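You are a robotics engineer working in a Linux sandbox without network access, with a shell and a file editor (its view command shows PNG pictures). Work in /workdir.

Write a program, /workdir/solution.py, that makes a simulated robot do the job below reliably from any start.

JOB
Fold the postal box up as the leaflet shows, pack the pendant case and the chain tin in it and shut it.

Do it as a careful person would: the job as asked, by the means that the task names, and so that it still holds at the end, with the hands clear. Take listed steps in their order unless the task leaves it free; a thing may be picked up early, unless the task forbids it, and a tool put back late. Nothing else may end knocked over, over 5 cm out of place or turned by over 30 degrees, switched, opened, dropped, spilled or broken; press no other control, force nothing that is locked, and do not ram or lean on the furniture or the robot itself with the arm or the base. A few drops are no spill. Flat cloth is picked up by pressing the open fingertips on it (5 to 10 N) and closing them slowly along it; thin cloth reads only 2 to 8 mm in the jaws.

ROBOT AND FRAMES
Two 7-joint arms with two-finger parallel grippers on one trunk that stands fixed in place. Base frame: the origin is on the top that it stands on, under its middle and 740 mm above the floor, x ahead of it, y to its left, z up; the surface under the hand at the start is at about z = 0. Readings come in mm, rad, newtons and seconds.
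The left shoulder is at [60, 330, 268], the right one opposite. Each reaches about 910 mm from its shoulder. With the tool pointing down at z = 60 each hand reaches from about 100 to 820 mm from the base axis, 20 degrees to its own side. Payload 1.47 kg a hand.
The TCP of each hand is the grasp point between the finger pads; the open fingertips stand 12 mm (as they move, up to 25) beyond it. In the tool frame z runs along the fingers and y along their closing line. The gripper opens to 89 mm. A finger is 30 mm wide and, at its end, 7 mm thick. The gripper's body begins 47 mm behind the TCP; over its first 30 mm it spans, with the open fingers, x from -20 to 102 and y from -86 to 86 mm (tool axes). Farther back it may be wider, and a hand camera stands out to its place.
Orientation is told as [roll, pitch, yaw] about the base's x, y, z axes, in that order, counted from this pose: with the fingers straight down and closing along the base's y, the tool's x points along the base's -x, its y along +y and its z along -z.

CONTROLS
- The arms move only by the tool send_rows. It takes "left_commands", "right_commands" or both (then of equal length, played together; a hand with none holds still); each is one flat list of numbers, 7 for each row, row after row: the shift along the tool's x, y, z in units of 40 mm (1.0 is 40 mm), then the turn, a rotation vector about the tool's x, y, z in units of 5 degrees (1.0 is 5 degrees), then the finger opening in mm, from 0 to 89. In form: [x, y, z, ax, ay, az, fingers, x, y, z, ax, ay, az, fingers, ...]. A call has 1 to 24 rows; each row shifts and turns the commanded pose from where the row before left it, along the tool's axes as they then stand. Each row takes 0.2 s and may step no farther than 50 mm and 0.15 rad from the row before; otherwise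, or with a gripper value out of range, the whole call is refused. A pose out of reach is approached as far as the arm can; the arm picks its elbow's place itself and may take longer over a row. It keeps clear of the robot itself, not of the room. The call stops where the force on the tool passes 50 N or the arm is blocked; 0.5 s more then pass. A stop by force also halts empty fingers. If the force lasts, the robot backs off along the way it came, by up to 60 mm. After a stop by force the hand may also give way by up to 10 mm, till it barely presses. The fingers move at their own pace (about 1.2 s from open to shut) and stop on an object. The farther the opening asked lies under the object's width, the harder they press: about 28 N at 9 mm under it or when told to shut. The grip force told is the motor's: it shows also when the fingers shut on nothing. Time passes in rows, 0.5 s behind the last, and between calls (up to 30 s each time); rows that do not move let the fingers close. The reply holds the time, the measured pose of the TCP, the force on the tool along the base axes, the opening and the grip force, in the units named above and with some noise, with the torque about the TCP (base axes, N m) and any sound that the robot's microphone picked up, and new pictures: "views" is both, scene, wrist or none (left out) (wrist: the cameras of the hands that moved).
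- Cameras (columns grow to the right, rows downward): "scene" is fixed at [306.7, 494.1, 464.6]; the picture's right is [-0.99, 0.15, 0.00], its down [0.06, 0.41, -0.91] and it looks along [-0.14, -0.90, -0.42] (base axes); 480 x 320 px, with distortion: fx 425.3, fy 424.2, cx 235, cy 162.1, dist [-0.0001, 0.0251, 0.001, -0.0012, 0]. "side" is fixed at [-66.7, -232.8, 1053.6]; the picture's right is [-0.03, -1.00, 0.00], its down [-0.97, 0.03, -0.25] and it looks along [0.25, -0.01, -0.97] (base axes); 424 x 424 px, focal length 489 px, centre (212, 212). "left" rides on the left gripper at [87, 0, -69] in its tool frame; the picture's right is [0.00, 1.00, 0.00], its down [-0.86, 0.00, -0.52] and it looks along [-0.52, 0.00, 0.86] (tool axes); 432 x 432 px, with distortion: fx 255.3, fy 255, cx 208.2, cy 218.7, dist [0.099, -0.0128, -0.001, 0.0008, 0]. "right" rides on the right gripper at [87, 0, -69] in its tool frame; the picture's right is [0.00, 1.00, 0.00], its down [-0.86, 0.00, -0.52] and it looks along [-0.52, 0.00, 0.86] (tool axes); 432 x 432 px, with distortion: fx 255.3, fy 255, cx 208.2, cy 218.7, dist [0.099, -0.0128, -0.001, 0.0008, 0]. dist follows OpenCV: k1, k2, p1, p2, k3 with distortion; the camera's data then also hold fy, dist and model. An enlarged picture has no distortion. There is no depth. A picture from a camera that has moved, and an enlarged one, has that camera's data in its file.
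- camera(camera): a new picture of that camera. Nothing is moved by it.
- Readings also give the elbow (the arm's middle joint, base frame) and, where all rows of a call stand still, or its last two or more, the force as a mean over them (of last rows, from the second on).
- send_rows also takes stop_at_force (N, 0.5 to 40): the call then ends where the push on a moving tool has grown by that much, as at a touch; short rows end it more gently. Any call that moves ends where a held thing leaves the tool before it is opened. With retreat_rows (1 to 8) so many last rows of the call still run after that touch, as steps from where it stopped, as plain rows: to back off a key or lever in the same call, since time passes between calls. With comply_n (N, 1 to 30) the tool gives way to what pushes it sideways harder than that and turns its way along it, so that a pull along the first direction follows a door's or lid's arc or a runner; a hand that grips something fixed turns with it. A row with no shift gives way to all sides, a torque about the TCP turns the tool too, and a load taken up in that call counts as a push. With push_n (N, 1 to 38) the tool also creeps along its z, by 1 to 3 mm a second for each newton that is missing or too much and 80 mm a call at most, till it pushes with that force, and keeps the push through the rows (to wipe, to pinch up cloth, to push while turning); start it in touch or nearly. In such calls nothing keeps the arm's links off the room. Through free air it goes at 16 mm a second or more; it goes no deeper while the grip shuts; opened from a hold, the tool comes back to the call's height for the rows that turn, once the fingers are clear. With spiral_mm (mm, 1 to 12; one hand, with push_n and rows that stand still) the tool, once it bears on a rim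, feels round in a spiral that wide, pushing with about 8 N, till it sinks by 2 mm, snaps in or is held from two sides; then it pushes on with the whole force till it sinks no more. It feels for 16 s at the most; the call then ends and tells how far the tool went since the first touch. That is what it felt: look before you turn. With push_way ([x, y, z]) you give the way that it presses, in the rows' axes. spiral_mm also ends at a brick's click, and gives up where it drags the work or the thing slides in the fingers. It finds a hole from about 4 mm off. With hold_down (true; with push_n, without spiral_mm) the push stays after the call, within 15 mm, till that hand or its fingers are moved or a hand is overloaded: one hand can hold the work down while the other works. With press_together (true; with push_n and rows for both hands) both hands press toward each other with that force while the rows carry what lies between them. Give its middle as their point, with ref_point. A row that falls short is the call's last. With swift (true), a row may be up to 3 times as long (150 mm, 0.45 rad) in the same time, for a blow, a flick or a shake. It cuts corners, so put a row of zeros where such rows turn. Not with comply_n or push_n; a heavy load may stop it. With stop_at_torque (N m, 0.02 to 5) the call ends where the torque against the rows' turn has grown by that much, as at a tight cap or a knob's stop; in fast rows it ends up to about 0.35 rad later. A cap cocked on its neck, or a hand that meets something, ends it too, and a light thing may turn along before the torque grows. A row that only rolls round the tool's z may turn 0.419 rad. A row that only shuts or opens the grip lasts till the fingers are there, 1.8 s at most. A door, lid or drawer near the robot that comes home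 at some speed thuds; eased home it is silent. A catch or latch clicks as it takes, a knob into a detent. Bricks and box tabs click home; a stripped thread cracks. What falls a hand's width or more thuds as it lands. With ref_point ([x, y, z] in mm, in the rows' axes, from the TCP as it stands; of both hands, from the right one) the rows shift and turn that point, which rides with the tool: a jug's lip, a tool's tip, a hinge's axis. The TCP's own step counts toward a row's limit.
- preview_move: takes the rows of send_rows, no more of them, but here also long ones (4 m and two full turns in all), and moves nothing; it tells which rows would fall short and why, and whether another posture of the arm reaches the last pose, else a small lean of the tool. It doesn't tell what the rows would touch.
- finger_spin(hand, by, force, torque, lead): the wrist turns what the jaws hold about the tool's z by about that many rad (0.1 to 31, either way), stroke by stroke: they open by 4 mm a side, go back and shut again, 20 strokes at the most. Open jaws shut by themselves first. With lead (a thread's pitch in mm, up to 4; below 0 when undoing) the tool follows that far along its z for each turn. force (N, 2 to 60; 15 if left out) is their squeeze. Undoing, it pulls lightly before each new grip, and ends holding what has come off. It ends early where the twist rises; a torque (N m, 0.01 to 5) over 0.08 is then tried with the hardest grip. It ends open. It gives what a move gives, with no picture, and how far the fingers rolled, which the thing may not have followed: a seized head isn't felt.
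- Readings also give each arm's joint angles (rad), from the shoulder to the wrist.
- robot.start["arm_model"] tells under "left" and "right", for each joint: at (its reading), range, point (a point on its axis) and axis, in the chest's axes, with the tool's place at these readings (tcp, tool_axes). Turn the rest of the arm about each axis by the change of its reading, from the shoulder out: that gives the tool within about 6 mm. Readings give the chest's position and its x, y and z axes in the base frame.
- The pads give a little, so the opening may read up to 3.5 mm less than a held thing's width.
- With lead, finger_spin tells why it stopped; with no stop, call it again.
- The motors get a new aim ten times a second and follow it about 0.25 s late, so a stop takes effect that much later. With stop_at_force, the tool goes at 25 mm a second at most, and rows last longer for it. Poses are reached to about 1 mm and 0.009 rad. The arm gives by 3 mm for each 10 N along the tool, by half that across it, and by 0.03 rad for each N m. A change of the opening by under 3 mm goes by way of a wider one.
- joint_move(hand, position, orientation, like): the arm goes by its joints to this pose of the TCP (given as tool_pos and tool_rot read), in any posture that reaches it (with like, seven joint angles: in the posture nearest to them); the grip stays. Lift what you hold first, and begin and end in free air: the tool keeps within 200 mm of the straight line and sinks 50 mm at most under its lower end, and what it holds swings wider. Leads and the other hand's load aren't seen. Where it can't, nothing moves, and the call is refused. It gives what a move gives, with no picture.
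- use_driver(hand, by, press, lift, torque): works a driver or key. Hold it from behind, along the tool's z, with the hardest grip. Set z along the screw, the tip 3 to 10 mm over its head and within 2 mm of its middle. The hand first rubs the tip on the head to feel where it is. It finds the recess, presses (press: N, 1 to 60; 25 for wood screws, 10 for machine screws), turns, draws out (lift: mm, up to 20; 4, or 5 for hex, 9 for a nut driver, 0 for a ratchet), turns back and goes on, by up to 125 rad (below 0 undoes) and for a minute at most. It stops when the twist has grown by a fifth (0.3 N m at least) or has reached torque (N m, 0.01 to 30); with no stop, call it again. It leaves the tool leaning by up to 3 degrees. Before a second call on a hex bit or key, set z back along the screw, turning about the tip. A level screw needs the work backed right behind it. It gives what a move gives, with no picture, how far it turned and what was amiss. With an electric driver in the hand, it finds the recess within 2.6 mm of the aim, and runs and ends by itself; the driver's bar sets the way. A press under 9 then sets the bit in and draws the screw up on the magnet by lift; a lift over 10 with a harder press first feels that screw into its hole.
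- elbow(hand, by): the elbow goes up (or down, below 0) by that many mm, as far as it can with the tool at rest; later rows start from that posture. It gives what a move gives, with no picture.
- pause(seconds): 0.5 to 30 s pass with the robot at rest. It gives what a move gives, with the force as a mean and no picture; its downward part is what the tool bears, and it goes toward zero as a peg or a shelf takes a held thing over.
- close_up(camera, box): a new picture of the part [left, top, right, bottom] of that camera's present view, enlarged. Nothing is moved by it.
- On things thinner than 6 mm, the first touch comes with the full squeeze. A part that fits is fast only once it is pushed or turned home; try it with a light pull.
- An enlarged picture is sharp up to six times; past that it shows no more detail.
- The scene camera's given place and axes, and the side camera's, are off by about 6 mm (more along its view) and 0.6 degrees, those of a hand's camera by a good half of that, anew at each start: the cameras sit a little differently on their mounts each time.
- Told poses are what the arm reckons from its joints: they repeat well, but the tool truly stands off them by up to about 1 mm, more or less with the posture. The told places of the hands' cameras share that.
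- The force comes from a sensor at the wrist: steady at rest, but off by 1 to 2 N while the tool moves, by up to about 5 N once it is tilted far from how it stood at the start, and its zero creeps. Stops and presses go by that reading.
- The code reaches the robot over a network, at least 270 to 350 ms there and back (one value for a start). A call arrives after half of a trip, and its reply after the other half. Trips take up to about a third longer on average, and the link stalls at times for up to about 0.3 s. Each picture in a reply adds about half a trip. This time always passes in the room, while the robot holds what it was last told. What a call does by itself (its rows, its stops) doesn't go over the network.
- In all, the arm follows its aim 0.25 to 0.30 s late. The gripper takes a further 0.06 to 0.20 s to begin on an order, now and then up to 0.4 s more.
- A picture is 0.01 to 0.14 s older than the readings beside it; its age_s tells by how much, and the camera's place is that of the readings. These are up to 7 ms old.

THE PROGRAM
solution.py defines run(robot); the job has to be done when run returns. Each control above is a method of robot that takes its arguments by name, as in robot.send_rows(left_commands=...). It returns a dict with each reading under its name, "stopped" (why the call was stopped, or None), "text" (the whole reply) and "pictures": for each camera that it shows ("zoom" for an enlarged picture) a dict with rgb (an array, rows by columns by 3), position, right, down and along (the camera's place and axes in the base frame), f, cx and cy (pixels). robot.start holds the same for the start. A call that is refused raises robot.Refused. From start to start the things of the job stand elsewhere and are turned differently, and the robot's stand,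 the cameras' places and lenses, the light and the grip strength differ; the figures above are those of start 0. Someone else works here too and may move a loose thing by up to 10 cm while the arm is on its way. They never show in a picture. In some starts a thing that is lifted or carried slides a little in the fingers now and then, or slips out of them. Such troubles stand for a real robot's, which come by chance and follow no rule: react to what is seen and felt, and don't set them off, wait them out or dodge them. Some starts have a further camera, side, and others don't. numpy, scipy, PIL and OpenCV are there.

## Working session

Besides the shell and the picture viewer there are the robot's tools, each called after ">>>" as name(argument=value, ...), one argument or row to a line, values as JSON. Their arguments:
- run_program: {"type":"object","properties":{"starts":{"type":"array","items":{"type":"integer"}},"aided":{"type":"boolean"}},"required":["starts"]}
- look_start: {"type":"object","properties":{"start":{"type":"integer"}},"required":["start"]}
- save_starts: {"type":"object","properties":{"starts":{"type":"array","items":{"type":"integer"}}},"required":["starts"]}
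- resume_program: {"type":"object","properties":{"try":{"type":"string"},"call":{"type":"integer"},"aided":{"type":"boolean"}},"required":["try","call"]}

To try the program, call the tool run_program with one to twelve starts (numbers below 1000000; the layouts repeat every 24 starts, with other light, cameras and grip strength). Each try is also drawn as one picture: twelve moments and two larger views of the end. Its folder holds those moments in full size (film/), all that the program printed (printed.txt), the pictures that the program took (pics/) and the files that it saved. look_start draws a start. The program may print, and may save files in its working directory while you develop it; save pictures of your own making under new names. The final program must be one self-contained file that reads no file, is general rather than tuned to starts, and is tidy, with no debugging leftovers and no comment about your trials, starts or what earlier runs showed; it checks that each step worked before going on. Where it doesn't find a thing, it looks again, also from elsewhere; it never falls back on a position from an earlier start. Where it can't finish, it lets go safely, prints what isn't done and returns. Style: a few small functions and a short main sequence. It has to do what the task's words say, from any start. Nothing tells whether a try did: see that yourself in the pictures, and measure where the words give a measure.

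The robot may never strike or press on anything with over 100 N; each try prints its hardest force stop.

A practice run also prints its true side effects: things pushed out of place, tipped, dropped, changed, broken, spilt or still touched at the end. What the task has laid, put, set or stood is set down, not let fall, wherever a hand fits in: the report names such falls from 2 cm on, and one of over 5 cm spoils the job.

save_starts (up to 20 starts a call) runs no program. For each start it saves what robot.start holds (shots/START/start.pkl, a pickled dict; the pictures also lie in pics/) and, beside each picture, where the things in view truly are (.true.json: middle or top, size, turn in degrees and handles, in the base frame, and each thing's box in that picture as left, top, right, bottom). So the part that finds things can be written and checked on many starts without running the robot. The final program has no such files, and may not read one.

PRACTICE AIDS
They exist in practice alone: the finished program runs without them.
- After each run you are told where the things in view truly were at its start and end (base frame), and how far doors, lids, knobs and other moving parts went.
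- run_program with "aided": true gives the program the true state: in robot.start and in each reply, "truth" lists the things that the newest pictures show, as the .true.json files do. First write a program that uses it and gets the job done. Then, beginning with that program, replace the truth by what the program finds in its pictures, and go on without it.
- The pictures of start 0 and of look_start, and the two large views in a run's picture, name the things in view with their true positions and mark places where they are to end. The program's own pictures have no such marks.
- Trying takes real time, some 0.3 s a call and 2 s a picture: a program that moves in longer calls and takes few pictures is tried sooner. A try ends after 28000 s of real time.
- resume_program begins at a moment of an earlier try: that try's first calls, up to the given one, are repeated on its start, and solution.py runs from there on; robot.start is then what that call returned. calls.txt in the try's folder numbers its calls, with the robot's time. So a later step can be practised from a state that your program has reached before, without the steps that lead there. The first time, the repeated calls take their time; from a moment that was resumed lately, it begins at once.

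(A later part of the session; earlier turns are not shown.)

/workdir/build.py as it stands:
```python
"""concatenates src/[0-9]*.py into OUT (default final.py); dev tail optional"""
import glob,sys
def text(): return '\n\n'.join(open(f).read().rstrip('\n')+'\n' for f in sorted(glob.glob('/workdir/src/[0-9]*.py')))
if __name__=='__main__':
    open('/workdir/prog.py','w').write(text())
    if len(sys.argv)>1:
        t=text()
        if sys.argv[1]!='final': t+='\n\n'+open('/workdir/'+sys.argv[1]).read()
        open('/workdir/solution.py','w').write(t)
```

```bash
cd /workdir && cat src/5_steps.py
```

```text
# ---------------------------------------------------------------- the steps, in the frame of the box

HOVER = 115.0
PAD = 15.5
# The outer profile of a finger: thickness against distance from its end.
FINGER = np.array([(0, 0), (3, 0), (6, 3), (13, 10), (13, 40)], float)
SIDE_NAME = {1: "right", -1: "left"}


def above(pose, height=HOVER):
    return pose.moved(UP * (height - pose.tip[2]))


def on_card(spot, axes, height=CARD):
    """Shut fingers whose lowest edge rests on a level surface."""
    return Pose(np.r_[spot[:2], height + abs(axes[2, 0]) * 15 + abs(axes[2, 1]) * 3.5], axes)


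def hold(hand, pose, load, way=None):
    """Comes to a pose from above, or by the given way, and presses there."""
    hand.move(way[:1] if way else [above(pose)])
    hand.move((way or []) + [pose.moved(UP * 8)], step=12 if way else 25)
    hand.tare()
    hand.move([pose, pose.bearing(0.75 * load)], step=4)
    hand.check_resistance(UP, load[2] / 3 - 3)
    hand.press(load)


def let_go(hand, pose):
    hand.move([pose.moved(UP), pose.moved(UP * 12)], step=8)
    hand.move([pose.moved(UP * 12 - pose.axes[:, 2] * 100)])


def behind(crease, out, distance, lean, toward, camera):
    """A fingertip on the card in line with a fold; the headings count from the one away from the fold."""
    return on_card(crease - heading(out) * distance, tool(out + 180 + camera, lean, out + 180 + toward))


def hold_behind(hand, crease, out, **holding):
    pose = behind(crease, out, **holding)
    hold(hand, pose, UP * 32 - heading(out) * 4)
    return pose


def hold_lid(hand, crease, out, **holding):
    """Eases the raised lid down onto the table, as the empty box rocks back with it, and holds it there.
    Returns the way that lets it up again."""
    pose, pivot = behind(crease, out, **holding), np.array([0, 71.6, 0])
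    arc = [Pose(pivot + turn(heading(0), angle) @ (pose.tip + UP * 3 - pivot), turn(heading(0), angle / 2) @ pose.axes)
           for angle in (10, 22, 34, 46)]
    arc.append(arc[-1].moved(-60 * arc[-1].axes[:, 2]))
    hold(hand, pose, UP * 32 - heading(out) * 4, arc[::-1])
    return [pose.moved(UP), pose.moved(UP * 6)] + arc


def lift_edge(hand, crease, out, width, preload, angle, sag=0.0, finger=None):
    """Raises a panel, unless it is up already, by the friction of a fingertip pressed against its edge;
    a panel that bends gets shorter by `sag` mm a degree. A `finger` other than the side of the shut ones is
    a pose about its touching point. Returns the pose function of that point: distance from the crease, and height."""
    outward, weighed = heading(out), finger is None
    finger = finger or Pose(outward * PAD, tool(out))

    def at(distance, height):
        return finger.moved(crease + outward * distance + UP * height)

    def lifting(a):
        radial, tangent = outward * cos(a) + UP * sin(a), UP * cos(a) - outward * sin(a)
        reach = width - sag * a
        pose = at(reach * cos(a) + 1.5 * sin(a), table + reach * sin(a)).moved(extra)
        return pose.bearing(radial * preload - tangent * 210 / width)

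    hand.move([at(width + 8, HOVER)])
    for _ in range(3):
        hand.move([at(width + 8, 10)], step=25)
        hand.tare()
        hand.move([at(width + 8, 0).bearing(UP * 5)], step=4)
        tip, force = hand.feel()
        table, down = (tip[2] - finger.tip[2], UP * 2.5) if force[2] > 1.5 else (-1.5, np.zeros(3))
        pushes = (4, 0), (0, 1.5), (0, preload)
        hand.move([at(width + gap, table).bearing(down + outward * push) for gap, push in pushes], step=4)
        extra = hand.press(down + outward * (preload + 1), tries=5)
        tip, force = hand.feel()
        error, _, ridden = (tip - at(width, table).tip) @ tool(out) * [1, 1, -1]
        if error > 7 or table > 2.5 or ridden > 2:
            raise Upset("the fingertip missed the edge")
        if error < -14 or force @ outward < preload - 4:
            hand.move([at(width + 6, 3)], step=8)
            return at
        hand.move([lifting(a) for a in np.linspace(0, angle, 9)[1:]], step=max(6, width / 10))
        force = hand.feel()[1]
        crease = crease + outward * error
        hand.move([at(width * cos(angle) + 7, width * sin(angle) - 4), at(width + 6, width * sin(angle) - 12)], step=12)
        if force @ outward > preload + 4.5:
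            raise Upset("the panel does not bend at its crease")
        if np.linalg.norm(force) > 2.5 or not weighed:
            return at
        preload += 1.5
    raise Upset("the edge slips off the fingertip")


def stand_up(hand, crease, out, width):
    """Lifts a short panel, gets under it and pushes it upright."""
    at, outward = lift_edge(hand, crease, out, width, 11, 38), heading(out)
    hand.move([at(width + 6, 3), at(width - 1, 3).bearing(outward * 7), at(width * 0.92, 12).bearing(outward * 7),
               at(width * 0.75, 21).bearing(outward * 5), at(width * 0.4, 25), at(0, 26)], step=6)
    hand.check_resistance(outward, 1.2)
    return at


def overfold(hand, at, out, radius, angle, last_load):
    """Bends an upright panel on, so that it springs back to upright."""
    arc = [at(radius * cos(a) - 1.5 * sin(a), 1.5 + radius * sin(a) - 1.5 * cos(a)) for a in np.r_[125:angle:15, angle]]
    hand.move([pose.bearing(heading(out) * 2 + UP * 2) for pose in arc[:-1]] + [arc[-1].bearing(last_load)], step=6)


def fold_side(work, aid, side, along, **holding):
    out = 90 - 90 * side
    crease = np.array([86.5 * side, along, 0])
    held = hold_behind(aid, crease, out, **holding)
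    at = stand_up(work, crease, out, 51.5)
    overfold(work, at, out, 38, 151, heading(out) * 4 + UP * 12)
    work.wait(9)
    work.move([at(30, 26), at(30, HOVER)], step=15)
    let_go(aid, held)


def pinch(hand, pose, opening):
    hand.move([above(pose.opened(opening))])
    hand.move([above(pose.opened(opening), 65)])
    hand.move([pose.opened(opening)], step=12)
    hand.grip(0)


def unpinch(hand, pose, opening):
    hand.grip(opening)
    hand.move([above(pose.opened(opening))], step=25)


def fold_ear(work, aid, side, end, lean, camera):
    """One hand pinches the side while the other sweeps its ear round, nearly flat against it."""
    held = Pose(np.array([86.5 * side, (22 * sin(lean) / cos(lean) - 46) * end, 30]), tool(-90 * end, lean, -90 * end))
    axes = tool(90 * end + camera, 8, 90 * end)

    def pushing(angle):
        ear = np.array([-side * sin(angle), end * cos(angle), 0])
        ahead = np.array([-side * cos(angle), -end * sin(angle), 0])
        back = 1.5 + 13 * abs(ahead @ axes[:, 1]) + PAD * abs(ahead @ axes[:, 0])
        return Pose(np.array([86.5 * side, 68.3 * end, 16]) + 38 * ear - back * ahead, axes)

    pinch(aid, held, 50)
    work.move([above(pushing(-95))])
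    work.move([above(pushing(-95), 65)])
    work.move([pushing(-95)], step=12)
    work.check_free()
    work.move([pushing(a) for a in np.r_[-75, -55, -30:170:15, 170]], step=7)
    work.move([pushing(a) for a in range(150, 45, -15)], step=12)
    work.move([above(pushing(60))], step=25)
    unpinch(aid, held, 50)


def raise_front(work, aid, flip, slant, lean, camera):
    """The far edge is lifted a little; then the pad of a slanting finger gets under the wall and stands it up."""
    crease, outward = np.array([0, -71.6, 0]), heading(-90)

    def at(distance, height, part=1.0):
        tip = crease + outward * (distance - 38 * cos(slant)) + UP * (height + 38 * sin(slant))
        return Pose(tip, tool(-90 + (flip + 90) * part, slant * part, -90), 76)

    def under(angle):
        radial, tangent = outward * cos(angle) + UP * sin(angle), UP * cos(angle) - outward * sin(angle)
        ramp = max(90 - slant, angle)
        spot = 53 * radial - 1.5 * tangent + UP * 1.5 - 10 * (outward * cos(ramp) + UP * sin(ramp))
        return at(spot @ outward, spot[2]).bearing(radial * 2 - tangent * 5)

    held = hold_behind(aid, crease, -90, distance=107.6, lean=lean, toward=0, camera=camera)
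    lift_edge(work, crease, -90, 107.4, 8, 42, sag=0.06)
    work.move([at(150, 70, 1 / 3), at(135, 70, 2 / 3), at(118, 60)])
    work.move([at(118, 5)], step=20)
    work.move([at(60, 4)] + [under(angle) for angle in (15, 25, 35, 45, 55, 70, 80, 89)], step=6)
    away = under(55).moved(-110 * under(55).axes[:, 2])
    work.move([under(70).moved(0), under(55).moved(0), away], step=15)
    let_go(aid, held)


def roll_front(work, aid, flip, lean, camera):
    """Open fingers roll the inner wall over the ears, pinch the double wall and press its tabs home.
    The pinch strokes upward, which eases the tabs over the floor."""

    def at(inward, height, tilt, grip):
        tip = np.array([0, -71.6 + inward - grip / 2 * cos(tilt), height - grip / 2 * sin(tilt)])
        return Pose(tip, tool(flip, tilt, -90), grip)

    def along(angle):
        return np.array([-cos(angle), sin(angle)])

    def touching(wall, bend, distance):
        normal = along(wall + bend + 90)
        profile = FINGER @ [[cos(25), sin(25)], [-sin(25), cos(25)]]
        spot = [0, 1.5] + 51.6 * along(wall) + 6.8 * along(wall + 0.7 * bend) + distance * along(wall + bend) - 1.5 * normal
        return at(*(spot - profile[np.argmax(profile @ normal)]), 25, 50)

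    held = hold_behind(aid, np.array([0, -71.6, 0]), -90, distance=107.6, lean=lean, toward=0, camera=camera)
    work.move([above(at(-112, 60, 25, 50), 150)])
    work.move([at(-112, 60, 25, 50)], step=25)
    roll = (45, 15, 34), (58, 18, 34), (70, 22, 34), (80, 28, 34), (84, 42, 37), (82, 58, 40), (81, 74, 41), (80, 90, 41)
    work.move([touching(*angles) for angles in roll] + [at(37, 52, 20, 48), at(35, 40, 14, 44)], step=5, swing=2.3)
    nearer = held.moved([0, -29, 0])
    aid.move([held.moved(UP * 5), nearer.moved(UP * 5), nearer], step=10)
    aid.move([nearer.bearing(UP * 28)], step=4)
    aid.press(UP * 28)
    work.move([at(31, 30, 9, 37), at(28, 20, 4, 33), at(27, 9, 0, 29)], step=5, swing=2.3)
    wall = Pose(np.array([0, -68.2, 16]), tool(flip))
    for _ in range(4):
        work.move([wall.moved([0, 6, -6]), wall.bearing([0, 5, -9])], step=1.6)
        if work.width() < 12:
            break
        work.grip(work.width() + 5)
        work.move([at(work.width() - 3, 9, 0, work.width())], step=5)
    work.move([wall], step=4)
    work.grip(0)
    work.check_width(12, 6)
    let_go(aid, nearer)
    work.move([wall.moved(-2 * UP).bearing(UP * 12)], step=4)
    work.grip(30)
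    work.move([above(wall.opened(30), 75)], step=25)
    top = Pose(np.array([0, -66, WALL_TOP]), tool(flip))
    work.grip(0)
    work.move([top.moved(UP * 7)])
    work.move([top, top.bearing(UP * 28)], step=2.5)
    work.move([top.moved(UP * 2), above(top)], step=15)


def fold_wing(work, aid, side, **holding):
    out = 90 - 90 * side
    crease = np.array([82 * side, 202, 0])
    way_up = hold_lid(aid, crease, out, **holding)
    at = stand_up(work, crease, out, 43)
    overfold(work, at, out, 33, 168, heading(out) + UP * 4)
    work.wait(2)
    work.move([at(-10, 35), at(25, 35), at(25, HOVER)], step=15)
    aid.move(way_up, step=9)


def fold_flap(work, aid, **holding):
    """The flap is bent only to upright: what springs back of it keeps the lid shut."""
    crease = np.array([0, 255.7, 0])
    way_up = hold_lid(aid, crease, 90, **holding)
    at = stand_up(work, crease, 90, 42.8)
    work.move([at(35, 26), at(35, HOVER)], step=15)
    aid.move(way_up, step=9)


def on_floor(across, camera, lean, toward):
    return on_card((across, 36), tool(camera, lean, toward))


def level(work, aid, **touching):
    """A fingertip on its floor brings the box, which may have stayed rocked back, down flat again."""
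    pose = on_floor(**touching)
    work.move([above(pose, 150)])
    work.move([pose.moved(UP * 45)], step=20)
    work.lower(pose.moved(UP * 2))
    work.move([above(pose, 150)], step=25)


def raise_back(work, aid, flip, **holding):
    """The far edge is lifted a little, so that a slanting finger gets under it. Then the flap is pinched
    and swung up, under a pull that keeps the lid in line with the back wall."""
    crease = np.array([0, 71.6, 0])

    def radial(angle):
        return np.array([0, cos(angle), sin(angle)])

    def pad(distance, angle, lean, grip=30, depth=0):
        tip = crease + distance * radial(angle) + grip / 2 * radial(180 - lean) - depth * radial(90 - lean)
        return Pose(tip, tool(flip, lean, 90), grip)

    def taut(angle):
        pose = pad(reach - (angle - 45) / 25, angle, min(90 - angle, 38), 0)
        return pose.bearing(-6 * radial(angle) - 1.5 * radial(angle + 90))

    held = hold_behind(aid, crease, 90, **holding)
    finger = pad(0, 0, 14).moved(-crease)
    crease = lift_edge(work, crease, 90, 226.9, 9, 38, sag=0.03, finger=finger)(0, 1.5).tip - finger.tip
    work.move([pad(236, 0.5, 38)], step=20)
    work.move([pad(227 - 0.085 * angle, angle, 38, depth=17) for angle in (4, 12, 20, 28, 35, 42)], step=12)
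    work.tare()
    work.grip(0)
    work.check_width(4, 2.5)
    work.press(-6 * radial(45))
    reach = np.linalg.norm(work.feel()[0] - crease)
    work.move([taut(a) for a in range(50, 87, 6)], step=14)
    work.wait(3)
    work.move([taut(a).moved(0) for a in (76, 66, 56, 47)], step=20)
    work.grip(30)
    work.move([pad(275, 43, 35)], step=15)
    let_go(aid, held)


def shut_lid(work, aid, flip, work_tilt, aid_tilt):
    """One hand brings the lid over and straddles the back corner; the other tucks the flap in."""
    back_crease, lid_crease = np.array([71.6, 1.5]), np.array([71.6, 52.6])

    def at(spot, lean):
        tip = np.array([0, spot[0] + 40 * cos(lean), spot[1] - 40 * sin(lean)])
        return Pose(tip, tool(flip, lean, 90), 80).tilted(1, work_tilt)

    def front_edge(inward, height, lean):
        axes = tool(-90, lean, -90)
        return Pose(np.array([0, inward, height]) + PAD * axes[:, 0], axes).tilted(0, aid_tilt)

    def under(crease, distance, angle):
        normal = np.array([sin(angle), -cos(angle)])
        profile = FINGER[:4] @ [[-cos(38), sin(38)], [sin(38), cos(38)]]
        touching = profile[3 if angle < 60 else np.argmin(profile @ normal)]
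        return at(crease + distance * heading(angle)[:2] + 1.5 * normal - touching, 38)

    def lid(ajar, load=(0, 0, 0)):
        lean = min(38, ajar + 15)
        spot = 73.6 - 80 * cos(lean)
        return at((spot, 52.6 + (1.5 + (71.6 - spot) * sin(ajar)) / cos(ajar)), lean).bearing(load)

    def flap(ajar, bend, distance, lean, load=(0, 0, 0)):
        a, b = 180 - ajar, 180 - ajar + bend
        spot = lid_crease + 133.1 * heading(a)[:2] + distance * heading(b)[:2] + 1.5 * heading(b - 90)[:2]
        return front_edge(*spot, lean).bearing(load)

    held = front_edge(-70.2 + 31 * cos(35), WALL_TOP + 31 * sin(35), 35)
    hold(aid, held, np.array([0, -1, 22]))
    work.move([above(under(back_crease, 225, 21), 190)])
    work.move([under(back_crease, *spot) for spot in ((225, 21), (195, 21), (171, 24))], step=15)
    work.move([under(back_crease, *spot) for spot in ((171, 32), (171, 42), (166, 55), (158, 68), (152, 82))]
              + [under(lid_crease, *spot) for spot in ((100, 97), (97, 112))], step=10)
    work.move([under(lid_crease, 93, 127), under(lid_crease, 88, 137)], step=6)
    aid.move([held, held.moved(UP * 4), front_edge(-115, 80, 35), front_edge(-120, 125, 35)], step=10)
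    work.move([lid(32, (0, 1, 2)), lid(25, (0, 1, 2))], step=5)
    aid.move([flap(25, 25, 36, 35)], step=10)
    aid.move([flap(25, 45, 34, 35), flap(25, 62, 33, 33, (0, -1, 1)), flap(25, 80, 33, 28, (0, -3, 1))], step=5)
    tuck = (0, -3, 0)
    work.move([lid(24, (0, 2, 1))], step=4, partner=[flap(24, 95, 33, 22, tuck), flap(24, 108, 33, 15, tuck)])
    work.move([lid(19, (0, 2.5, 2))], step=3, partner=[flap(19, 108, 29, 15, tuck)])
    work.move([lid(14, (0, 2.5, 4))], step=3, partner=[flap(14, 104, 17, 15, tuck)])
    work.move([lid(12, (0, 0, 3))], step=4, partner=[front_edge(-80, 70, 15)])
    aid.move([front_edge(-110, HOVER, 15)], step=20)
    work.move([lid(ajar, (0, 1, 5)) for ajar in (8, 4, 2)], step=3)
    work.move([lid(3), at((2, 66), 15), at((20, 130), 15)], step=8)


def press_lid(work, aid, camera, lean, along):
    """A fingertip that bridges lid and front wall brings the lid down flush."""
    pose = on_card((along, -60), tool(camera, lean), WALL_TOP)
    work.move([above(pose)])
    work.move([pose.moved(UP * 22)], step=20)
    work.move([pose, pose.bearing(UP * 16)], step=3)
    work.check_resistance(UP, 5)
    if work.feel()[0][2] > pose.tip[2] + 4:
        raise Upset("the lid does not go down")
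    work.move([pose.moved(UP * 3), above(pose)], step=15)


def grasp(spot, floor, camera, lean, width):
    """Fingers that hold a thing which lies on this floor."""
    return on_card(spot, tool(camera, lean, camera), floor + 4)._replace(grip=width)


def pick_up(work, aid, floor, **grasping):
    pose = grasp((0, 0), floor, **grasping)
    wide = pose.opened(pose.grip + 24)
    work.move([above(wide)])
    work.move([wide.moved(UP * 24)], step=20)
    work.lower(wide)
    excess = work.feel()[0][2] - pose.tip[2]
    if excess > 12:
        raise Upset("a finger came down on something")
    work.move([wide.moved(UP * max(excess - 2, 0))])
    work.clasp(pose.grip)
    work.move([above(pose, 80)], step=15)
    work.check_width(pose.grip, 6)


def set_down(work, aid, spot, floor, **grasping):
    """Lowers a held thing till it lies on the floor, and lets it go."""
    pose = grasp(spot, floor, **grasping)
    work.move([above(pose, 85)])
    work.move([pose.moved(UP * 22)], step=15)
    work.lower(pose.moved(-6 * UP))
    work.check_width(pose.grip, 6)
    work.grip(pose.grip + 14)
    work.move([above(pose.opened(pose.grip + 14))], step=20)


def drag(work, aid, pose, places):
    """A fingertip pressed on the flat blank draws it along, though not all the way."""
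    hold(work, pose, UP * 8)
    work.move([pose.seen_from(place).bearing(UP * 8 - 4 * unit(places[-1])) for place in places], step=12)
    work.move([above(pose.seen_from(places[-1]))], step=20)


def nudge(work, aid, pose, places):
    """A fingertip on the table pushes an edge of the flat blank round."""
    clear = pose.moved(10 * pose.axes[:, 0] * np.sign(pose.axes[:, 0] @ pose.tip))
    work.move([above(clear)])
    work.move([clear.moved(UP * 10)], step=25)
    work.tare()
    work.move([clear.bearing(UP * 4)], step=4)
    work.move([pose.seen_from(place).bearing(UP * 3) for place in places], step=8)
    work.move([clear.moved(UP * 2).seen_from(places[-1]), above(clear.seen_from(places[-1]))], step=15)


def slide(work, aid, pose, places):
    """Takes the box through these places by a wall that stands."""
    pinch(work, pose, 45)
    work.check_width(7, 5.5)
    work.move([pose.moved(UP / 2).seen_from(place) for place in places], step=16, swing=4)
    unpinch(work, pose.seen_from(places[-1]), 45)


# A step has ways to be done, the angles that it leaves, the least angles that show it done, the angles that
# cannot change any more once it is done, those that the box passes through meanwhile, and maybe a step
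# that has to follow at once, or a thing to be fetched for it.
Step = namedtuple("Step", "name act options result proof locks passing sequel thing", defaults=({}, {}, {}, {}, None, None))
RAISED, ROCKED, UPRIGHT = {"back wall": 36, "lid": 8}, {"floor": 42, "back wall": 42, "lid": 0}, {"back wall": 87}
LEANS, TILTS = (0, -15, 12, -28, 20, 26), (0, 18, -18)
STEEP = [dict(lean=lean, camera=0) for lean in (27, 35)]


def varied(options, **choices):
    return [{**option, **dict(zip(choices, values))} for values in product(*choices.values()) for option in options]


def leaning(*pairs):
    return [dict(lean=lean, toward=toward) for lean, toward in pairs]


def holds(*distances):
    leans = leaning((20, 0), (0, 0), (22, 45), (22, -45), (25, 85), (25, -85), (32, 0))
    return varied(leans, distance=distances, camera=(0, 45, -45, 90, -90, 130, -130))


def upright(*parts):
    """These parts at right angles, on either side."""
    return {f"{name} {part}": 90 for name in SIDE_NAME.values() for part in parts}


def packing(thing, across):
    """The step that puts a thing into the box, by the grasps that fit between its walls."""
    cameras, rim = (0, 180) if len(thing.yaws) > 1 else (0, 180, 30, -30, 150, -150), walls(TRAY)
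    grasps = varied([dict(spot=(across, 2), floor=CARD, width=thing.width)], lean=LEANS, camera=cameras)
    ways = [way for way in grasps if gaps_between(hand_at(grasp(**way)), rim).min() > 2]
    return Step(thing.name, set_down, ways, thing=thing)


def levelling():
    """The step that sets the box level, by the touches that fit between its walls as it comes down."""
    leans = leaning((12, 90), (0, 90), (26, 90), (20, 45), (20, 135))
    ways = varied(leans, across=(0, 35, -35), camera=range(-180, 180, 45))
    for tilt, height in (34, 110), (34, 70), (34, 26), (17, 12), (0, 2):
        rim = walls({**TRAY, "floor": tilt})
        ways = [way for way in ways if gaps_between(hand_at(on_floor(**way).moved(UP * height)), rim).min() > 0]
    return Step("floor", level, ways)


DOUBLE_WALL = {"front wall": 90, "wall top": 90, "inner wall": 90}
TRAY = {**upright("side", "front ear", "back ear"), **DOUBLE_WALL, **RAISED}
LEVEL = levelling()
SIDES = [Step(f"{name} side", partial(fold_side, side=side), varied(holds(108, 130), along=(0, 35, -35)),
              result={f"{name} side": 90, f"{name} front ear": -25, f"{name} back ear": -25}, proof={f"{name} side": 78})
         for side, name in SIDE_NAME.items()]
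EARS = [Step(f"{name} {word} ear", partial(fold_ear, side=side, end=end),
             varied([{}], lean=(15, 25), camera=(0, 30, -30, 60, -60)),
             result={f"{name} {word} ear": 85}, proof={f"{name} {word} ear": 50})
        for side, name in SIDE_NAME.items() for end, word in ((-1, "front"), (1, "back"))]
FRONT = Step("front wall", raise_front, varied(STEEP, flip=(0, -180), slant=(35, 28)),
             result={"front wall": 45, "wall top": 14, "inner wall": 2}, proof={"front wall": 28})
ROLL = Step("inner wall", roll_front, varied(STEEP, flip=(0, 180)),
            result=DOUBLE_WALL, proof={"front wall": 75, "wall top": 40, "inner wall": 60},
            locks={"front wall": 89.5, "wall top": 93, "inner wall": 86, **upright("side", "front ear")})
BACK = Step("back wall", raise_back, varied(holds(62, 82), flip=(0, 180)),
            result=RAISED, proof={"back wall": 18}, passing=UPRIGHT)
WINGS = [Step(f"{name} wing", partial(fold_wing, side=side), holds(110, 128),
              result={f"{name} wing": 90}, proof={f"{name} wing": 78}, passing=ROCKED, sequel=LEVEL)
         for side, name in SIDE_NAME.items()]
FLAP = Step("flap", fold_flap, holds(80, 100), result={"flap": 45}, locks={"flap": 45}, passing=ROCKED, sequel=LEVEL)
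SHUT = Step("lid", shut_lid, varied([{}], work_tilt=TILTS, aid_tilt=TILTS, flip=(0, 180)),
            result={"back wall": 87, "lid": 91, "flap": 88}, proof={"back wall": 78, "lid": 78},
            locks={"flap": 88, **upright("wing", "back ear")}, passing=UPRIGHT)
FLUSH = Step("lid's edge", press_lid, varied([{}], lean=(0, 15, -15, 30, -30), along=(0, 35, -35), camera=(-90, 90)),
             result={"lid": 92}, proof={"lid": 70})
PACKING = [packing(thing, across) for thing, across in zip(THINGS, (38, -38))]
STAGES = [SIDES, EARS, [FRONT], [ROLL], [BACK], WINGS, [FLAP], PACKING, [SHUT], [FLUSH]]
```

```bash
cd /workdir && cat src/2_box.py src/3_see.py src/8_route.py
```

```text
# ---------------------------------------------------------------- the box

# The box frame stands under the middle of the floor, x to the right side and y toward the lid.
# A panel hangs on its parent by a crease that lies `start` from that middle toward the heading `out`.
Panel = namedtuple("Panel", "parent out start outline")
CARD = 3.0
WALL_TOP = 54.6


def mirrored(half):
    return half + [(-x, y) for x, y in half[::-1]]


def cut_out():
    """The panels of the flat blank, each after its parent."""
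    panels = {
        "floor": Panel(None, -90, -71.6, mirrored([(86.5, -71.6), (86.5, 71.6)])),
        "front wall": Panel("floor", -90, 71.6, mirrored([(88, -71.6), (88, -123.2)])),
        "wall top": Panel("front wall", -90, 123.2, mirrored([(84, -123.2), (84, -130)])),
        "inner wall": Panel("wall top", -90, 130, mirrored([(84, -130), (81.5, -179)])),
        "back wall": Panel("floor", 90, 71.6, mirrored([(86.5, 71.6), (86.5, 122.6)])),
        "lid": Panel("back wall", 90, 122.6, mirrored([(82.5, 122.6), (82.5, 255.7)])),
        "flap": Panel("lid", 90, 255.7, mirrored([(77.5, 255.7), (65.5, 298.5)])),
    }
    side = np.array([(86.5, -68.5), (138, -68.5), (138, 68.5), (86.5, 68.5)])
    ear = np.array([(89.8, 68.3), (136, 68.3), (136, 107), (126, 127), (89.8, 127)])
    wing = np.array([(82, 128), (98, 135), (112, 152), (125, 174), (125, 231), (82, 247.5)])
    for name, across, out in (("right", 1, 0), ("left", -1, 180)):
        panels[f"{name} side"] = Panel("floor", out, 86.5, side * [across, 1])
        panels[f"{name} front ear"] = Panel(f"{name} side", -90, 68.3, ear * [across, -1])
        panels[f"{name} back ear"] = Panel(f"{name} side", 90, 68.3, ear * [across, 1])
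        panels[f"{name} wing"] = Panel("lid", out, 82, wing * [across, 1])
    return panels


PANELS = cut_out()


def fold(angles):
    """For each panel, the rotation and shift that take it from the flat blank to these fold angles."""
    moves = {None: (np.eye(3), np.zeros(3))}
    for name, panel in PANELS.items():
        spin, shift = moves[panel.parent]
        own = turn(heading(panel.out - 90), angles.get(name, 0.0))
        crease = heading(panel.out) * panel.start + UP * CARD / 2
        moves[name] = spin @ own, shift + spin @ (crease - own @ crease)
    return moves


@lru_cache(None)
def flat_rim(name, spacing):
    """Corners of a flat panel in its mid plane, and points along its rim with their directions."""
    corners = np.array([(x, y, CARD / 2) for x, y in PANELS[name].outline])
    points, directions = [], []
    for start, end in zip(corners, np.roll(corners, -1, axis=0)):
        count = int(np.ceil(np.linalg.norm(end - start) / spacing))
        points += [start + (end - start) * (k + 0.5) / count for k in range(count)]
        directions += [unit(end - start)] * count
    return corners, np.array(points), np.array(directions)


def shape(angles, spacing=8):
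    """The folded box: corners by panel, and rim points with their directions and panel normals."""
    moves, corners, points, directions, normals = fold(angles), [], [], [], []
    for name in PANELS:
        (spin, shift), (flat_corners, rim, along) = moves[name], flat_rim(name, spacing)
        corners.append(flat_corners @ spin.T + shift)
        points.append(rim @ spin.T + shift)
        directions.append(along @ spin.T)
        normals.append(np.tile(spin[:, 2], (len(rim), 1)))
    return corners, np.vstack(points), np.vstack(directions), np.vstack(normals)


def box_points(angles):
    """A few hundred points that outline the folded box."""
    corners, rim, _, _ = shape(angles, 30)
    return np.vstack(corners + [rim])


def walls(angles):
    """The raised part of the box's rim, as balls without size."""
    rim = shape(angles)[1]
    return rim[rim[:, 2] > 8], np.zeros((rim[:, 2] > 8).sum())
# ---------------------------------------------------------------- pictures

def chroma(rgb):
    """Log of red over green, log of blue over green, and log of green."""
    red, green, blue = np.moveaxis(np.log(cv2.GaussianBlur(rgb, (0, 0), 1.0) + 1), -1, 0)
    return np.stack([red - green, blue - green, green], axis=-1)


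def table_colour(pictures):
    """The colour that one camera gives to the green table."""
    colours = np.vstack([chroma(p["rgb"].astype(np.float32))[::3, ::3].reshape(-1, 3) for p in pictures])
    colours = colours[colours[:, 2] > 3.9]
    greenness = -colours[:, :2].mean(axis=1)
    return np.median(colours[greenness > np.percentile(greenness, 92) - 0.03], axis=0)


class View:
    """A picture without distortion, sorted by colour against the table's green."""

    def __init__(self, camera, picture, table, mount):
        self.camera, self.mount = camera, mount
        fx, fy = picture["f"], picture.get("fy", picture["f"])
        self.lens = np.array([[fx, 0, picture["cx"]], [0, fy, picture["cy"]], [0, 0, 1]])
        self.position = np.array(picture["position"], float)
        self.axes = np.stack([picture[key] for key in ("right", "down", "along")], axis=1)
        rgb = cv2.undistort(picture["rgb"].astype(np.float32), self.lens, np.array(picture.get("dist", [0.0] * 5), float))
        red, blue, light = np.moveaxis(chroma(rgb) - [table[0], table[1], 0], -1, 0)
        self.seen = ndimage.binary_erosion(rgb.max(axis=-1) > 0, iterations=3)
        burnt = rgb[..., 0] > 240
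        self.table = self.seen & (abs(red) < 0.07) & (abs(blue) < 0.07) & (light > 3.1) & ~burnt
        light = light - (np.median(light[self.table]) if self.table.sum() > 3000 else table[2])
        self.card = self.seen & (red > 0.11) & ((abs(red - blue - 0.27) < 0.1) & (light > -0.4) | burnt)
        self.wood = self.seen & (abs(red - blue - 0.52) < 0.14) & (light > -0.4)
        self.white = self.seen & (red > 0.06) & (red - blue < 0.2) & (light > 0.35) & ~burnt
        self.black = self.seen & (red > 0.06) & (blue > 0.085) & (light < 0.15)
        tint = cv2.blur(red - blue, (5, 5))
        tan = 1.0 * ((red > 0.11) & (abs(tint - 0.29) < 0.1))
        share, card_tint = cv2.blur(tan, (121, 121)), cv2.blur(tint * tan, (121, 121))
        plain = self.seen & ~self.table & (tint < np.where(share > 0.25, card_tint / (share + 1e-6) - 0.04, 0.38))
        self.dark = ndimage.binary_closing(self.black | plain & (light < -0.5), iterations=3)
        self.pale = ndimage.binary_closing(plain & (red > 0.06) & (light > -0.3) & ~self.black, iterations=4)
        self.gaudy = self.seen & (red - blue > 1.0) & (light > -0.5)
        self.grey = self.seen & (light > -0.4) & (blue < 0.09)
        self.warmth = cv2.GaussianBlur(rgb[..., 0] * np.exp(-table[0]) - rgb[..., 1], (0, 0), 0.7).astype(np.float32)

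    def placed(self, mount=None):
        """Position and axes of the camera with its mount's error (mm and degrees) taken out."""
        mount = self.mount if mount is None else mount
        return self.position + self.axes @ mount[:3], self.axes @ Rotation.from_rotvec(np.radians(mount[3:])).as_matrix()

    def project(self, points, mount=None):
        position, axes = self.placed(mount)
        local = (points - position) @ axes
        return local[..., :2] / np.maximum(local[..., 2:], 10) * np.diag(self.lens)[:2] + self.lens[:2, 2]


def sample(image, pixels):
    """The image at these pixels, 0 outside it."""
    pixels = np.clip(pixels, -9, 9999).astype(np.float32)
    return cv2.remap(image.astype(np.float32), pixels[..., 0], pixels[..., 1], cv2.INTER_LINEAR)


def silhouette(view, place, corners):
    mask = np.zeros(view.table.shape, np.uint8)
    for panel in corners:
        cv2.fillPoly(mask, [np.round(view.project(to_base(place, panel)) * 16).astype(np.int32)], 1, shift=4)
    return mask


def outline(view, place, angles):
    """The rim points on the box's outline in a view: their numbers, pixels and outward directions,
    half the card's thickness there in pixels, and the pixels to a mm."""
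    corners, points, directions, normals = shape(angles)
    pixels, ahead, face = (view.project(to_base(place, points + step)) for step in (0, directions, normals * CARD / 2))
    outward = unit(ahead - pixels)[:, ::-1] * [1, -1]
    covered = sample(silhouette(view, place, corners), pixels[:, None] + outward[:, None] * np.c_[[-5, -2.5, 2.5, 5]])
    outward *= np.sign(covered[:, 1] - covered[:, 2])[:, None]
    chosen = np.flatnonzero(abs(covered @ [1, 1, -1, -1]) > 1.7)
    half = abs(((face - pixels) * outward).sum(axis=1))
    scale = view.lens[0, 0] / np.linalg.norm(to_base(place, points) - view.position, axis=1)
    return chosen, pixels[chosen], outward[chosen], half[chosen], scale[chosen]


def find_edges(view, place, angles, reach):
    """Rim points that show against the table: their numbers, the pixels where the card's mid plane
    ends in the picture, and the outward directions there. Looks `reach` mm to either side."""
    chosen, pixels, outward, half, scale = outline(view, place, angles)
    if len(chosen) == 0:
        return chosen, pixels, outward
    steps = np.arange(-int(reach * scale.max()) - 6, int(reach * scale.max()) + 7)
    line = pixels[:, None] + outward[:, None] * (half[:, None] + steps)[..., None]
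    warmth = sample(view.warmth, line)
    fall = warmth[:, 2:-4] - warmth[:, 4:-2]
    allowed = sample(view.card, line)[:, :-6] * sample(view.table, line)[:, 6:] > 0.3
    allowed &= abs(steps[3:-3]) <= reach * scale[:, None] + 1
    best = np.argmax((fall * allowed / (1 + abs(steps[3:-3]) / 20))[:, 1:-1], axis=1) + 1
    before, peak, after = (fall[np.arange(len(best)), best + k] for k in (-1, 0, 1))
    found = allowed[np.arange(len(best)), best] & (peak > 4) & (peak >= np.maximum(before, after))
    offset = steps[best + 3] + 0.5 * (after - before) / np.maximum(2 * peak - before - after, 1e-3)
    return chosen[found], (pixels + outward * offset[:, None])[found], outward[found]


def agreement(views, place, angles):
    """How many points of the box's outline the views bear out, and how many they speak against."""
    good = bad = 0
    for view in views:
        chosen, pixels, outward, half, scale = outline(view, place, angles)
        if len(chosen):
            across = pixels[:, None] + outward[:, None] * (half[:, None] + (2 + 2 * scale[:, None]) * [-1, 1])[..., None]
            card, table = sample(view.card, across) > 0.5, sample(view.table, across) > 0.5
            good, bad = good + (card[:, 0] & table[:, 1]).sum(), bad + (table[:, 0] | card.all(axis=1)).sum()
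    return good, bad


def gauge(views, place, angles, names):
    """The angles, with those of some folds changed so that the least table lies inside the box's outline
    and the least card outside it."""

    def misfit(trial):
        corners = shape({**angles, **trial}, 300)[0]
        change = sum(abs(angle - angles.get(name, 0)) for name, angle in trial.items())
        return 6 * change + sum(np.where(silhouette(view, place, corners), view.table, view.card).sum() for view in views)

    choices = [[angles.get(name, 0), *range(-70 if "ear" in name else 0, 101, 10)] for name in names]
    return {**angles, **min((dict(zip(names, values)) for values in product(*choices)), key=misfit)}


class Tracker:
    """Fits the box to the hand cameras' views, and learns the errors of their mounts on the way."""

    def __init__(self):
        self.mounts = np.zeros(12)
        self.certainty = np.diag(np.tile([2.2, 2.2, 5.0, 0.3, 0.3, 0.3], 2) ** -2.0)

    def mount(self, camera):
        return self.mounts.reshape(2, 6)[HANDS.index(camera)] if camera in HANDS else np.zeros(6)

    @staticmethod
    def residuals(state, angles, loose, views, edges):
        points = to_base(state[12:15], shape({**angles, **dict(zip(loose, state[15:]))})[1])
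        mounts = dict(zip(HANDS, state[:12].reshape(2, 6)))
        return np.concatenate([((view.project(points[chosen], mounts[view.camera]) - pixels) * outward).sum(axis=1)
                               for view, (chosen, pixels, outward) in zip(views, edges)])

    def fit(self, views, place, angles, loose=(), reaches=(16, 10, 6, 3, 3), learn=False):
        """The place, the angles (those in `loose` may change) and how far off the place may be."""
        prior = np.r_[self.mounts, place, [angles.get(name, 0.0) for name in loose]]
        weight = np.diag(np.r_[np.zeros(12), np.r_[40, 40, 15, [12.0] * len(loose)] ** -2.0])
        weight[:12, :12] = self.certainty
        state = prior.copy()
        for reach in reaches:
            now = {**angles, **dict(zip(loose, state[15:]))}
            for view in views:
                view.mount = state[:12].reshape(2, 6)[HANDS.index(view.camera)].copy()
            edges = [find_edges(view, state[12:15], now, reach) for view in views]
            errors = self.residuals(state, angles, loose, views, edges)
            slopes = np.array([self.residuals(state + 0.1 * step, angles, loose, views, edges) - errors
                               for step in np.eye(len(state))]).T / 0.1
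            change = np.zeros(len(state))
            for width in (reach, reach / 2, reach / 4):
                trust = 0.15 / (1 + ((errors + slopes @ change) / width) ** 2) ** 2
                total = weight + slopes.T * trust @ slopes
                change = np.linalg.solve(total, weight @ (prior - state) - slopes.T * trust @ errors)
            state += change
        spread = np.linalg.inv(total)
        if learn:
            self.mounts[:], self.certainty = state[:12], np.linalg.inv(spread[:12, :12])
        doubt = np.sqrt(np.diag(spread)[12:15] @ [1, 1, 4])
        return state[12:15], {**angles, **dict(zip(loose, state[15:]))}, doubt
# ---------------------------------------------------------------- moves through free air

Sweep = namedtuple("Sweep", "seconds balls gaps")


def crowding(gaps):
    """What it costs, in seconds, to pass things at these gaps."""
    near, touching, blocked = (np.clip(limit - gaps, 0, None) for limit in (32, 6, min(-8, gaps[0])))
    return (near ** 2 / 300 + 2 * touching + 40 * blocked).sum()


class Airway:
    """The postures that one arm may stop at: its present one, its goal if any, and high ones round its column."""

    def __init__(self, room, box, hand, joints, grip, goal):
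        self.room, self.box, self.hand, self.grip, self.sweeps = room, (box, np.zeros(len(box))), hand, grip, {}
        ends = [joints] + ([] if goal is None else [goal])
        tools = [link_frames(hand, end)[-1] for end in ends]
        raised = [solve(hand, Pose(tcp + axes[:, 2] * tip_length(0) + UP * height, axes))
                  for tcp, axes in tools for height in (60, 130)]
        column = SHOULDER[hand] * [1, 1, 0]
        around = [solve(hand, Pose(column + 265 * heading(a) + UP * 250, tool(a)))[0] for a in range(-90, 91, 30)]
        self.postures = ends + [posture for posture, spare in raised if spare > 0]
        self.postures += [np.r_[posture[:6], end[6]] for posture in around for end in ends]

    def sweep(self, start, end):
        """The time that a move between two postures takes, the room that it sweeps, and its gaps to the room."""
        if (start, end) not in self.sweeps:
            a, b = self.postures[start], self.postures[end]
            joints = np.linspace(a, b, int(np.max(abs(b - a) * [16, 16, 10, 12, 6, 6, 4])) + 1 + (start != end))
            balls, tcp = body(self.hand, joints, self.grip), link_frames(self.hand, joints)[-1][0]
            gaps = np.minimum(self.room.arm_gap(self.hand, balls), gaps_between(balls, self.box).min(axis=(1, 2)))
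            direct = np.linalg.norm(tcp - np.linspace(tcp[0], tcp[-1], len(tcp)), axis=1).max() < 140
            direct &= tcp[:, 2].min() > tcp[[0, -1], 2].min() - 25
            self.sweeps[start, end] = Sweep(self.seconds(start, end) if direct else np.inf, balls, gaps)
        return self.sweeps[start, end]

    def seconds(self, start, end):
        return (start != end) * (1.5 + abs(self.postures[end] - self.postures[start]).max())

    def gaps_to(self, start, end, balls):
        return gaps_between(self.sweep(start, end).balls, balls).min(axis=(1, 2))

    def out_of_the_way(self, bodies):
        """The numbers of the high postures that keep clear of all these bodies."""
        high = np.array([k for k in range(len(self.postures)) if self.sweep(k, k).balls[0][..., 2].min() > 200])
        gaps = np.array([min([self.sweep(k, k).gaps[0] + 25] + [self.gaps_to(k, k, balls)[0] for balls in bodies])
                         for k in high])
        return high[gaps >= min(45, gaps.max())]


def route(airways, accepted):
    """Moves (hand, number of a posture), one arm at a time, till each arm is in one of its accepted postures."""

    def ahead(state):
        return sum(min(airways[hand].seconds(at, end) for end in accepted[hand]) for hand, at in zip(HANDS, state))

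    def toll(hand, start, end, other_at):
        own, other = airways[hand].sweep(start, end), airways[OTHER[hand]].sweep(other_at, other_at)
        return own.seconds + crowding(np.minimum(own.gaps, airways[hand].gaps_to(start, end, other.balls)))

    queue, settled = [(0.0, 0.0, (0, 0), (), None)], set()
    while queue:
        _, cost, state, moves, untried = heapq.heappop(queue)
        if state in settled:
            continue
        if untried:
            cost += toll(*untried)
            heapq.heappush(queue, (cost + ahead(state), cost, state, moves, ()))
        elif ahead(state) == 0:
            return moves, cost
        else:
            settled.add(state)
            for k, hand in enumerate(HANDS):
                for end in set(range(len(airways[hand].postures))) - {state[k]}:
                    after = state[:k] + (end,) + state[k + 1:]
                    hope = cost + airways[hand].seconds(state[k], end) + ahead(after)
                    heapq.heappush(queue, (hope, cost, after, moves + ((hand, end),), (hand, state[k], end, state[1 - k])))


def travel(arms, room, box, tracks):
    """Brings each hand to the first pose of its track, and a hand without one out of the other's way."""
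    airways, accepted = {}, {}
    for hand in HANDS:
        if hand in tracks and hand != arms.carrier and tracks[hand][0].grip < arms.aims[hand].grip - 3:
            arms.grip(hand, tracks[hand][0].grip)
        goal = solve(hand, tracks[hand][0])[0] if hand in tracks else None
        airways[hand] = Airway(room, box, hand, arms.read(hand, "joint angles"), arms.pose(hand).grip, goal)
        accepted[hand] = [1]
    for hand in set(HANDS) - set(tracks):
        busy = [body(OTHER[hand], solve(OTHER[hand], pose)[0], pose.grip) for pose in tracks.get(OTHER[hand], ())]
        accepted[hand] = airways[hand].out_of_the_way(busy)
    moves, cost = route(airways, accepted)
    if cost > 400:
        raise Upset("there is no free way for the arms")
    for hand, number in moves:
        joints = airways[hand].postures[number]
        if hand in tracks and number == 1:
            arms.swing(hand, tracks[hand][0].tcp, tracks[hand][0].axes, joints)
        else:
            arms.swing(hand, *link_frames(hand, joints)[-1], joints)
```

```bash
cd /workdir && sed -i 's/^STOP_AT=.*/STOP_AT=()/' tail.py && sleep 200; cat o_dry.txt; python3 build.py final && python3 -m pyflakes solution.py 2>&1 | head; grep -n -i "truth\|open(\|pickle\|debug\|start [0-9]" solution.py; wc solution.py; md5sum solution.py; cp solution.py final_a.py
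```

```text
22: cpu 158 sim 889 calls 480 rs:r@[168. 151. -90.] Sr ls:r@[248. 91. -0.] rfe:r rbe:l Sr lbe:r@[208. 191. 120.] lfe:l fw:l Sl iw:l@[307. 371. 188.] Sl bw:r@[228. 412. 195.] Sl Sr lw:l@[166. 132. 270.] Lr rw:r Lr Sr f:l@[287. -28. 352.] Lr l:l le:l
   tight {('reach', 'rows'): (-24, '')}
21: cpu 382 sim 1129 calls 615 Nr Dr Dr Dr Dr rs:r@[160. 168. -45.] Sr ls:r@[241. 188. 22.] Sr lbe:r@[201. 208. 120.] lfe:l Sr Sr rfe:r@[240. 207. 712.] Sl rbe:l@[241. 388. 735.] fw:r Sl Sr iw:r@[ 301. 108. 1087.] Sr bw:l@[ 241. 147. 1432.] Sr lw:l@[ 120. 147. 1709.] Ll Sr Sl rw:r@[ 222. 327. 2347.] Lr f:r Lr Sl l:l@[ 262. 106. 2527.] le:l
   tight {('reach', 'rows'): (-54, ''), ('room', 'rows'): (5, 'inner wall')}
2: cpu 138 sim 876 calls 476 Dr Dr Dr ls:r@[184. 87. 114.] Sl rs:l@[244. -33. 437.] rfe:r rbe:r lfe:r Sl lbe:r@[264. 167. 467.] fw:l Sr iw:l@[223. 147. 474.] Sr bw:r@[184. 127. 556.] rw:l Ll lw:l Ll f:r Ll Sr l:r@[264. 125. 901.] le:r
13: cpu 137 sim 849 calls 465 Dr Dr Dr rs:l@[239. 31. 75.] ls:r Sr lbe:l@[279. 10. 90.] rbe:r lfe:l rfe:r Sr fw:r@[220. 91. 90.] iw:r Sr bw:r@[180. 111. 203.] lw:l Ll rw:l Ll f:r Ll Sr l:r@[261. 111. 540.] le:r
python3.13: No module named pyflakes
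  2121  12864 104629 solution.py
17aba5cb5d7bd03235b7823a68556672  solution.py
```

```bash
cd /workdir && md5sum solution.py final_a.py && tail -12 solution.py && ls runs | tail -4 && pgrep -fa dry2
```

```text
17aba5cb5d7bd03235b7823a68556672  solution.py
17aba5cb5d7bd03235b7823a68556672  final_a.py
                travel(self.arms, self.sight.room, self.sight.obstacle(), {})
        except Upset as upset:
            print(f"the hands stay where they are: {upset}")


def run(robot):
    job = Job(robot)
    try:
        job.work()
    except (Failure, Upset) as failure:
        print(f"giving up, {failure}; not done:", ", ".join(step.name for stage in job.stages for step in stage))
    job.finish()
054_start7
055_start103
055_start13
055_start175
```

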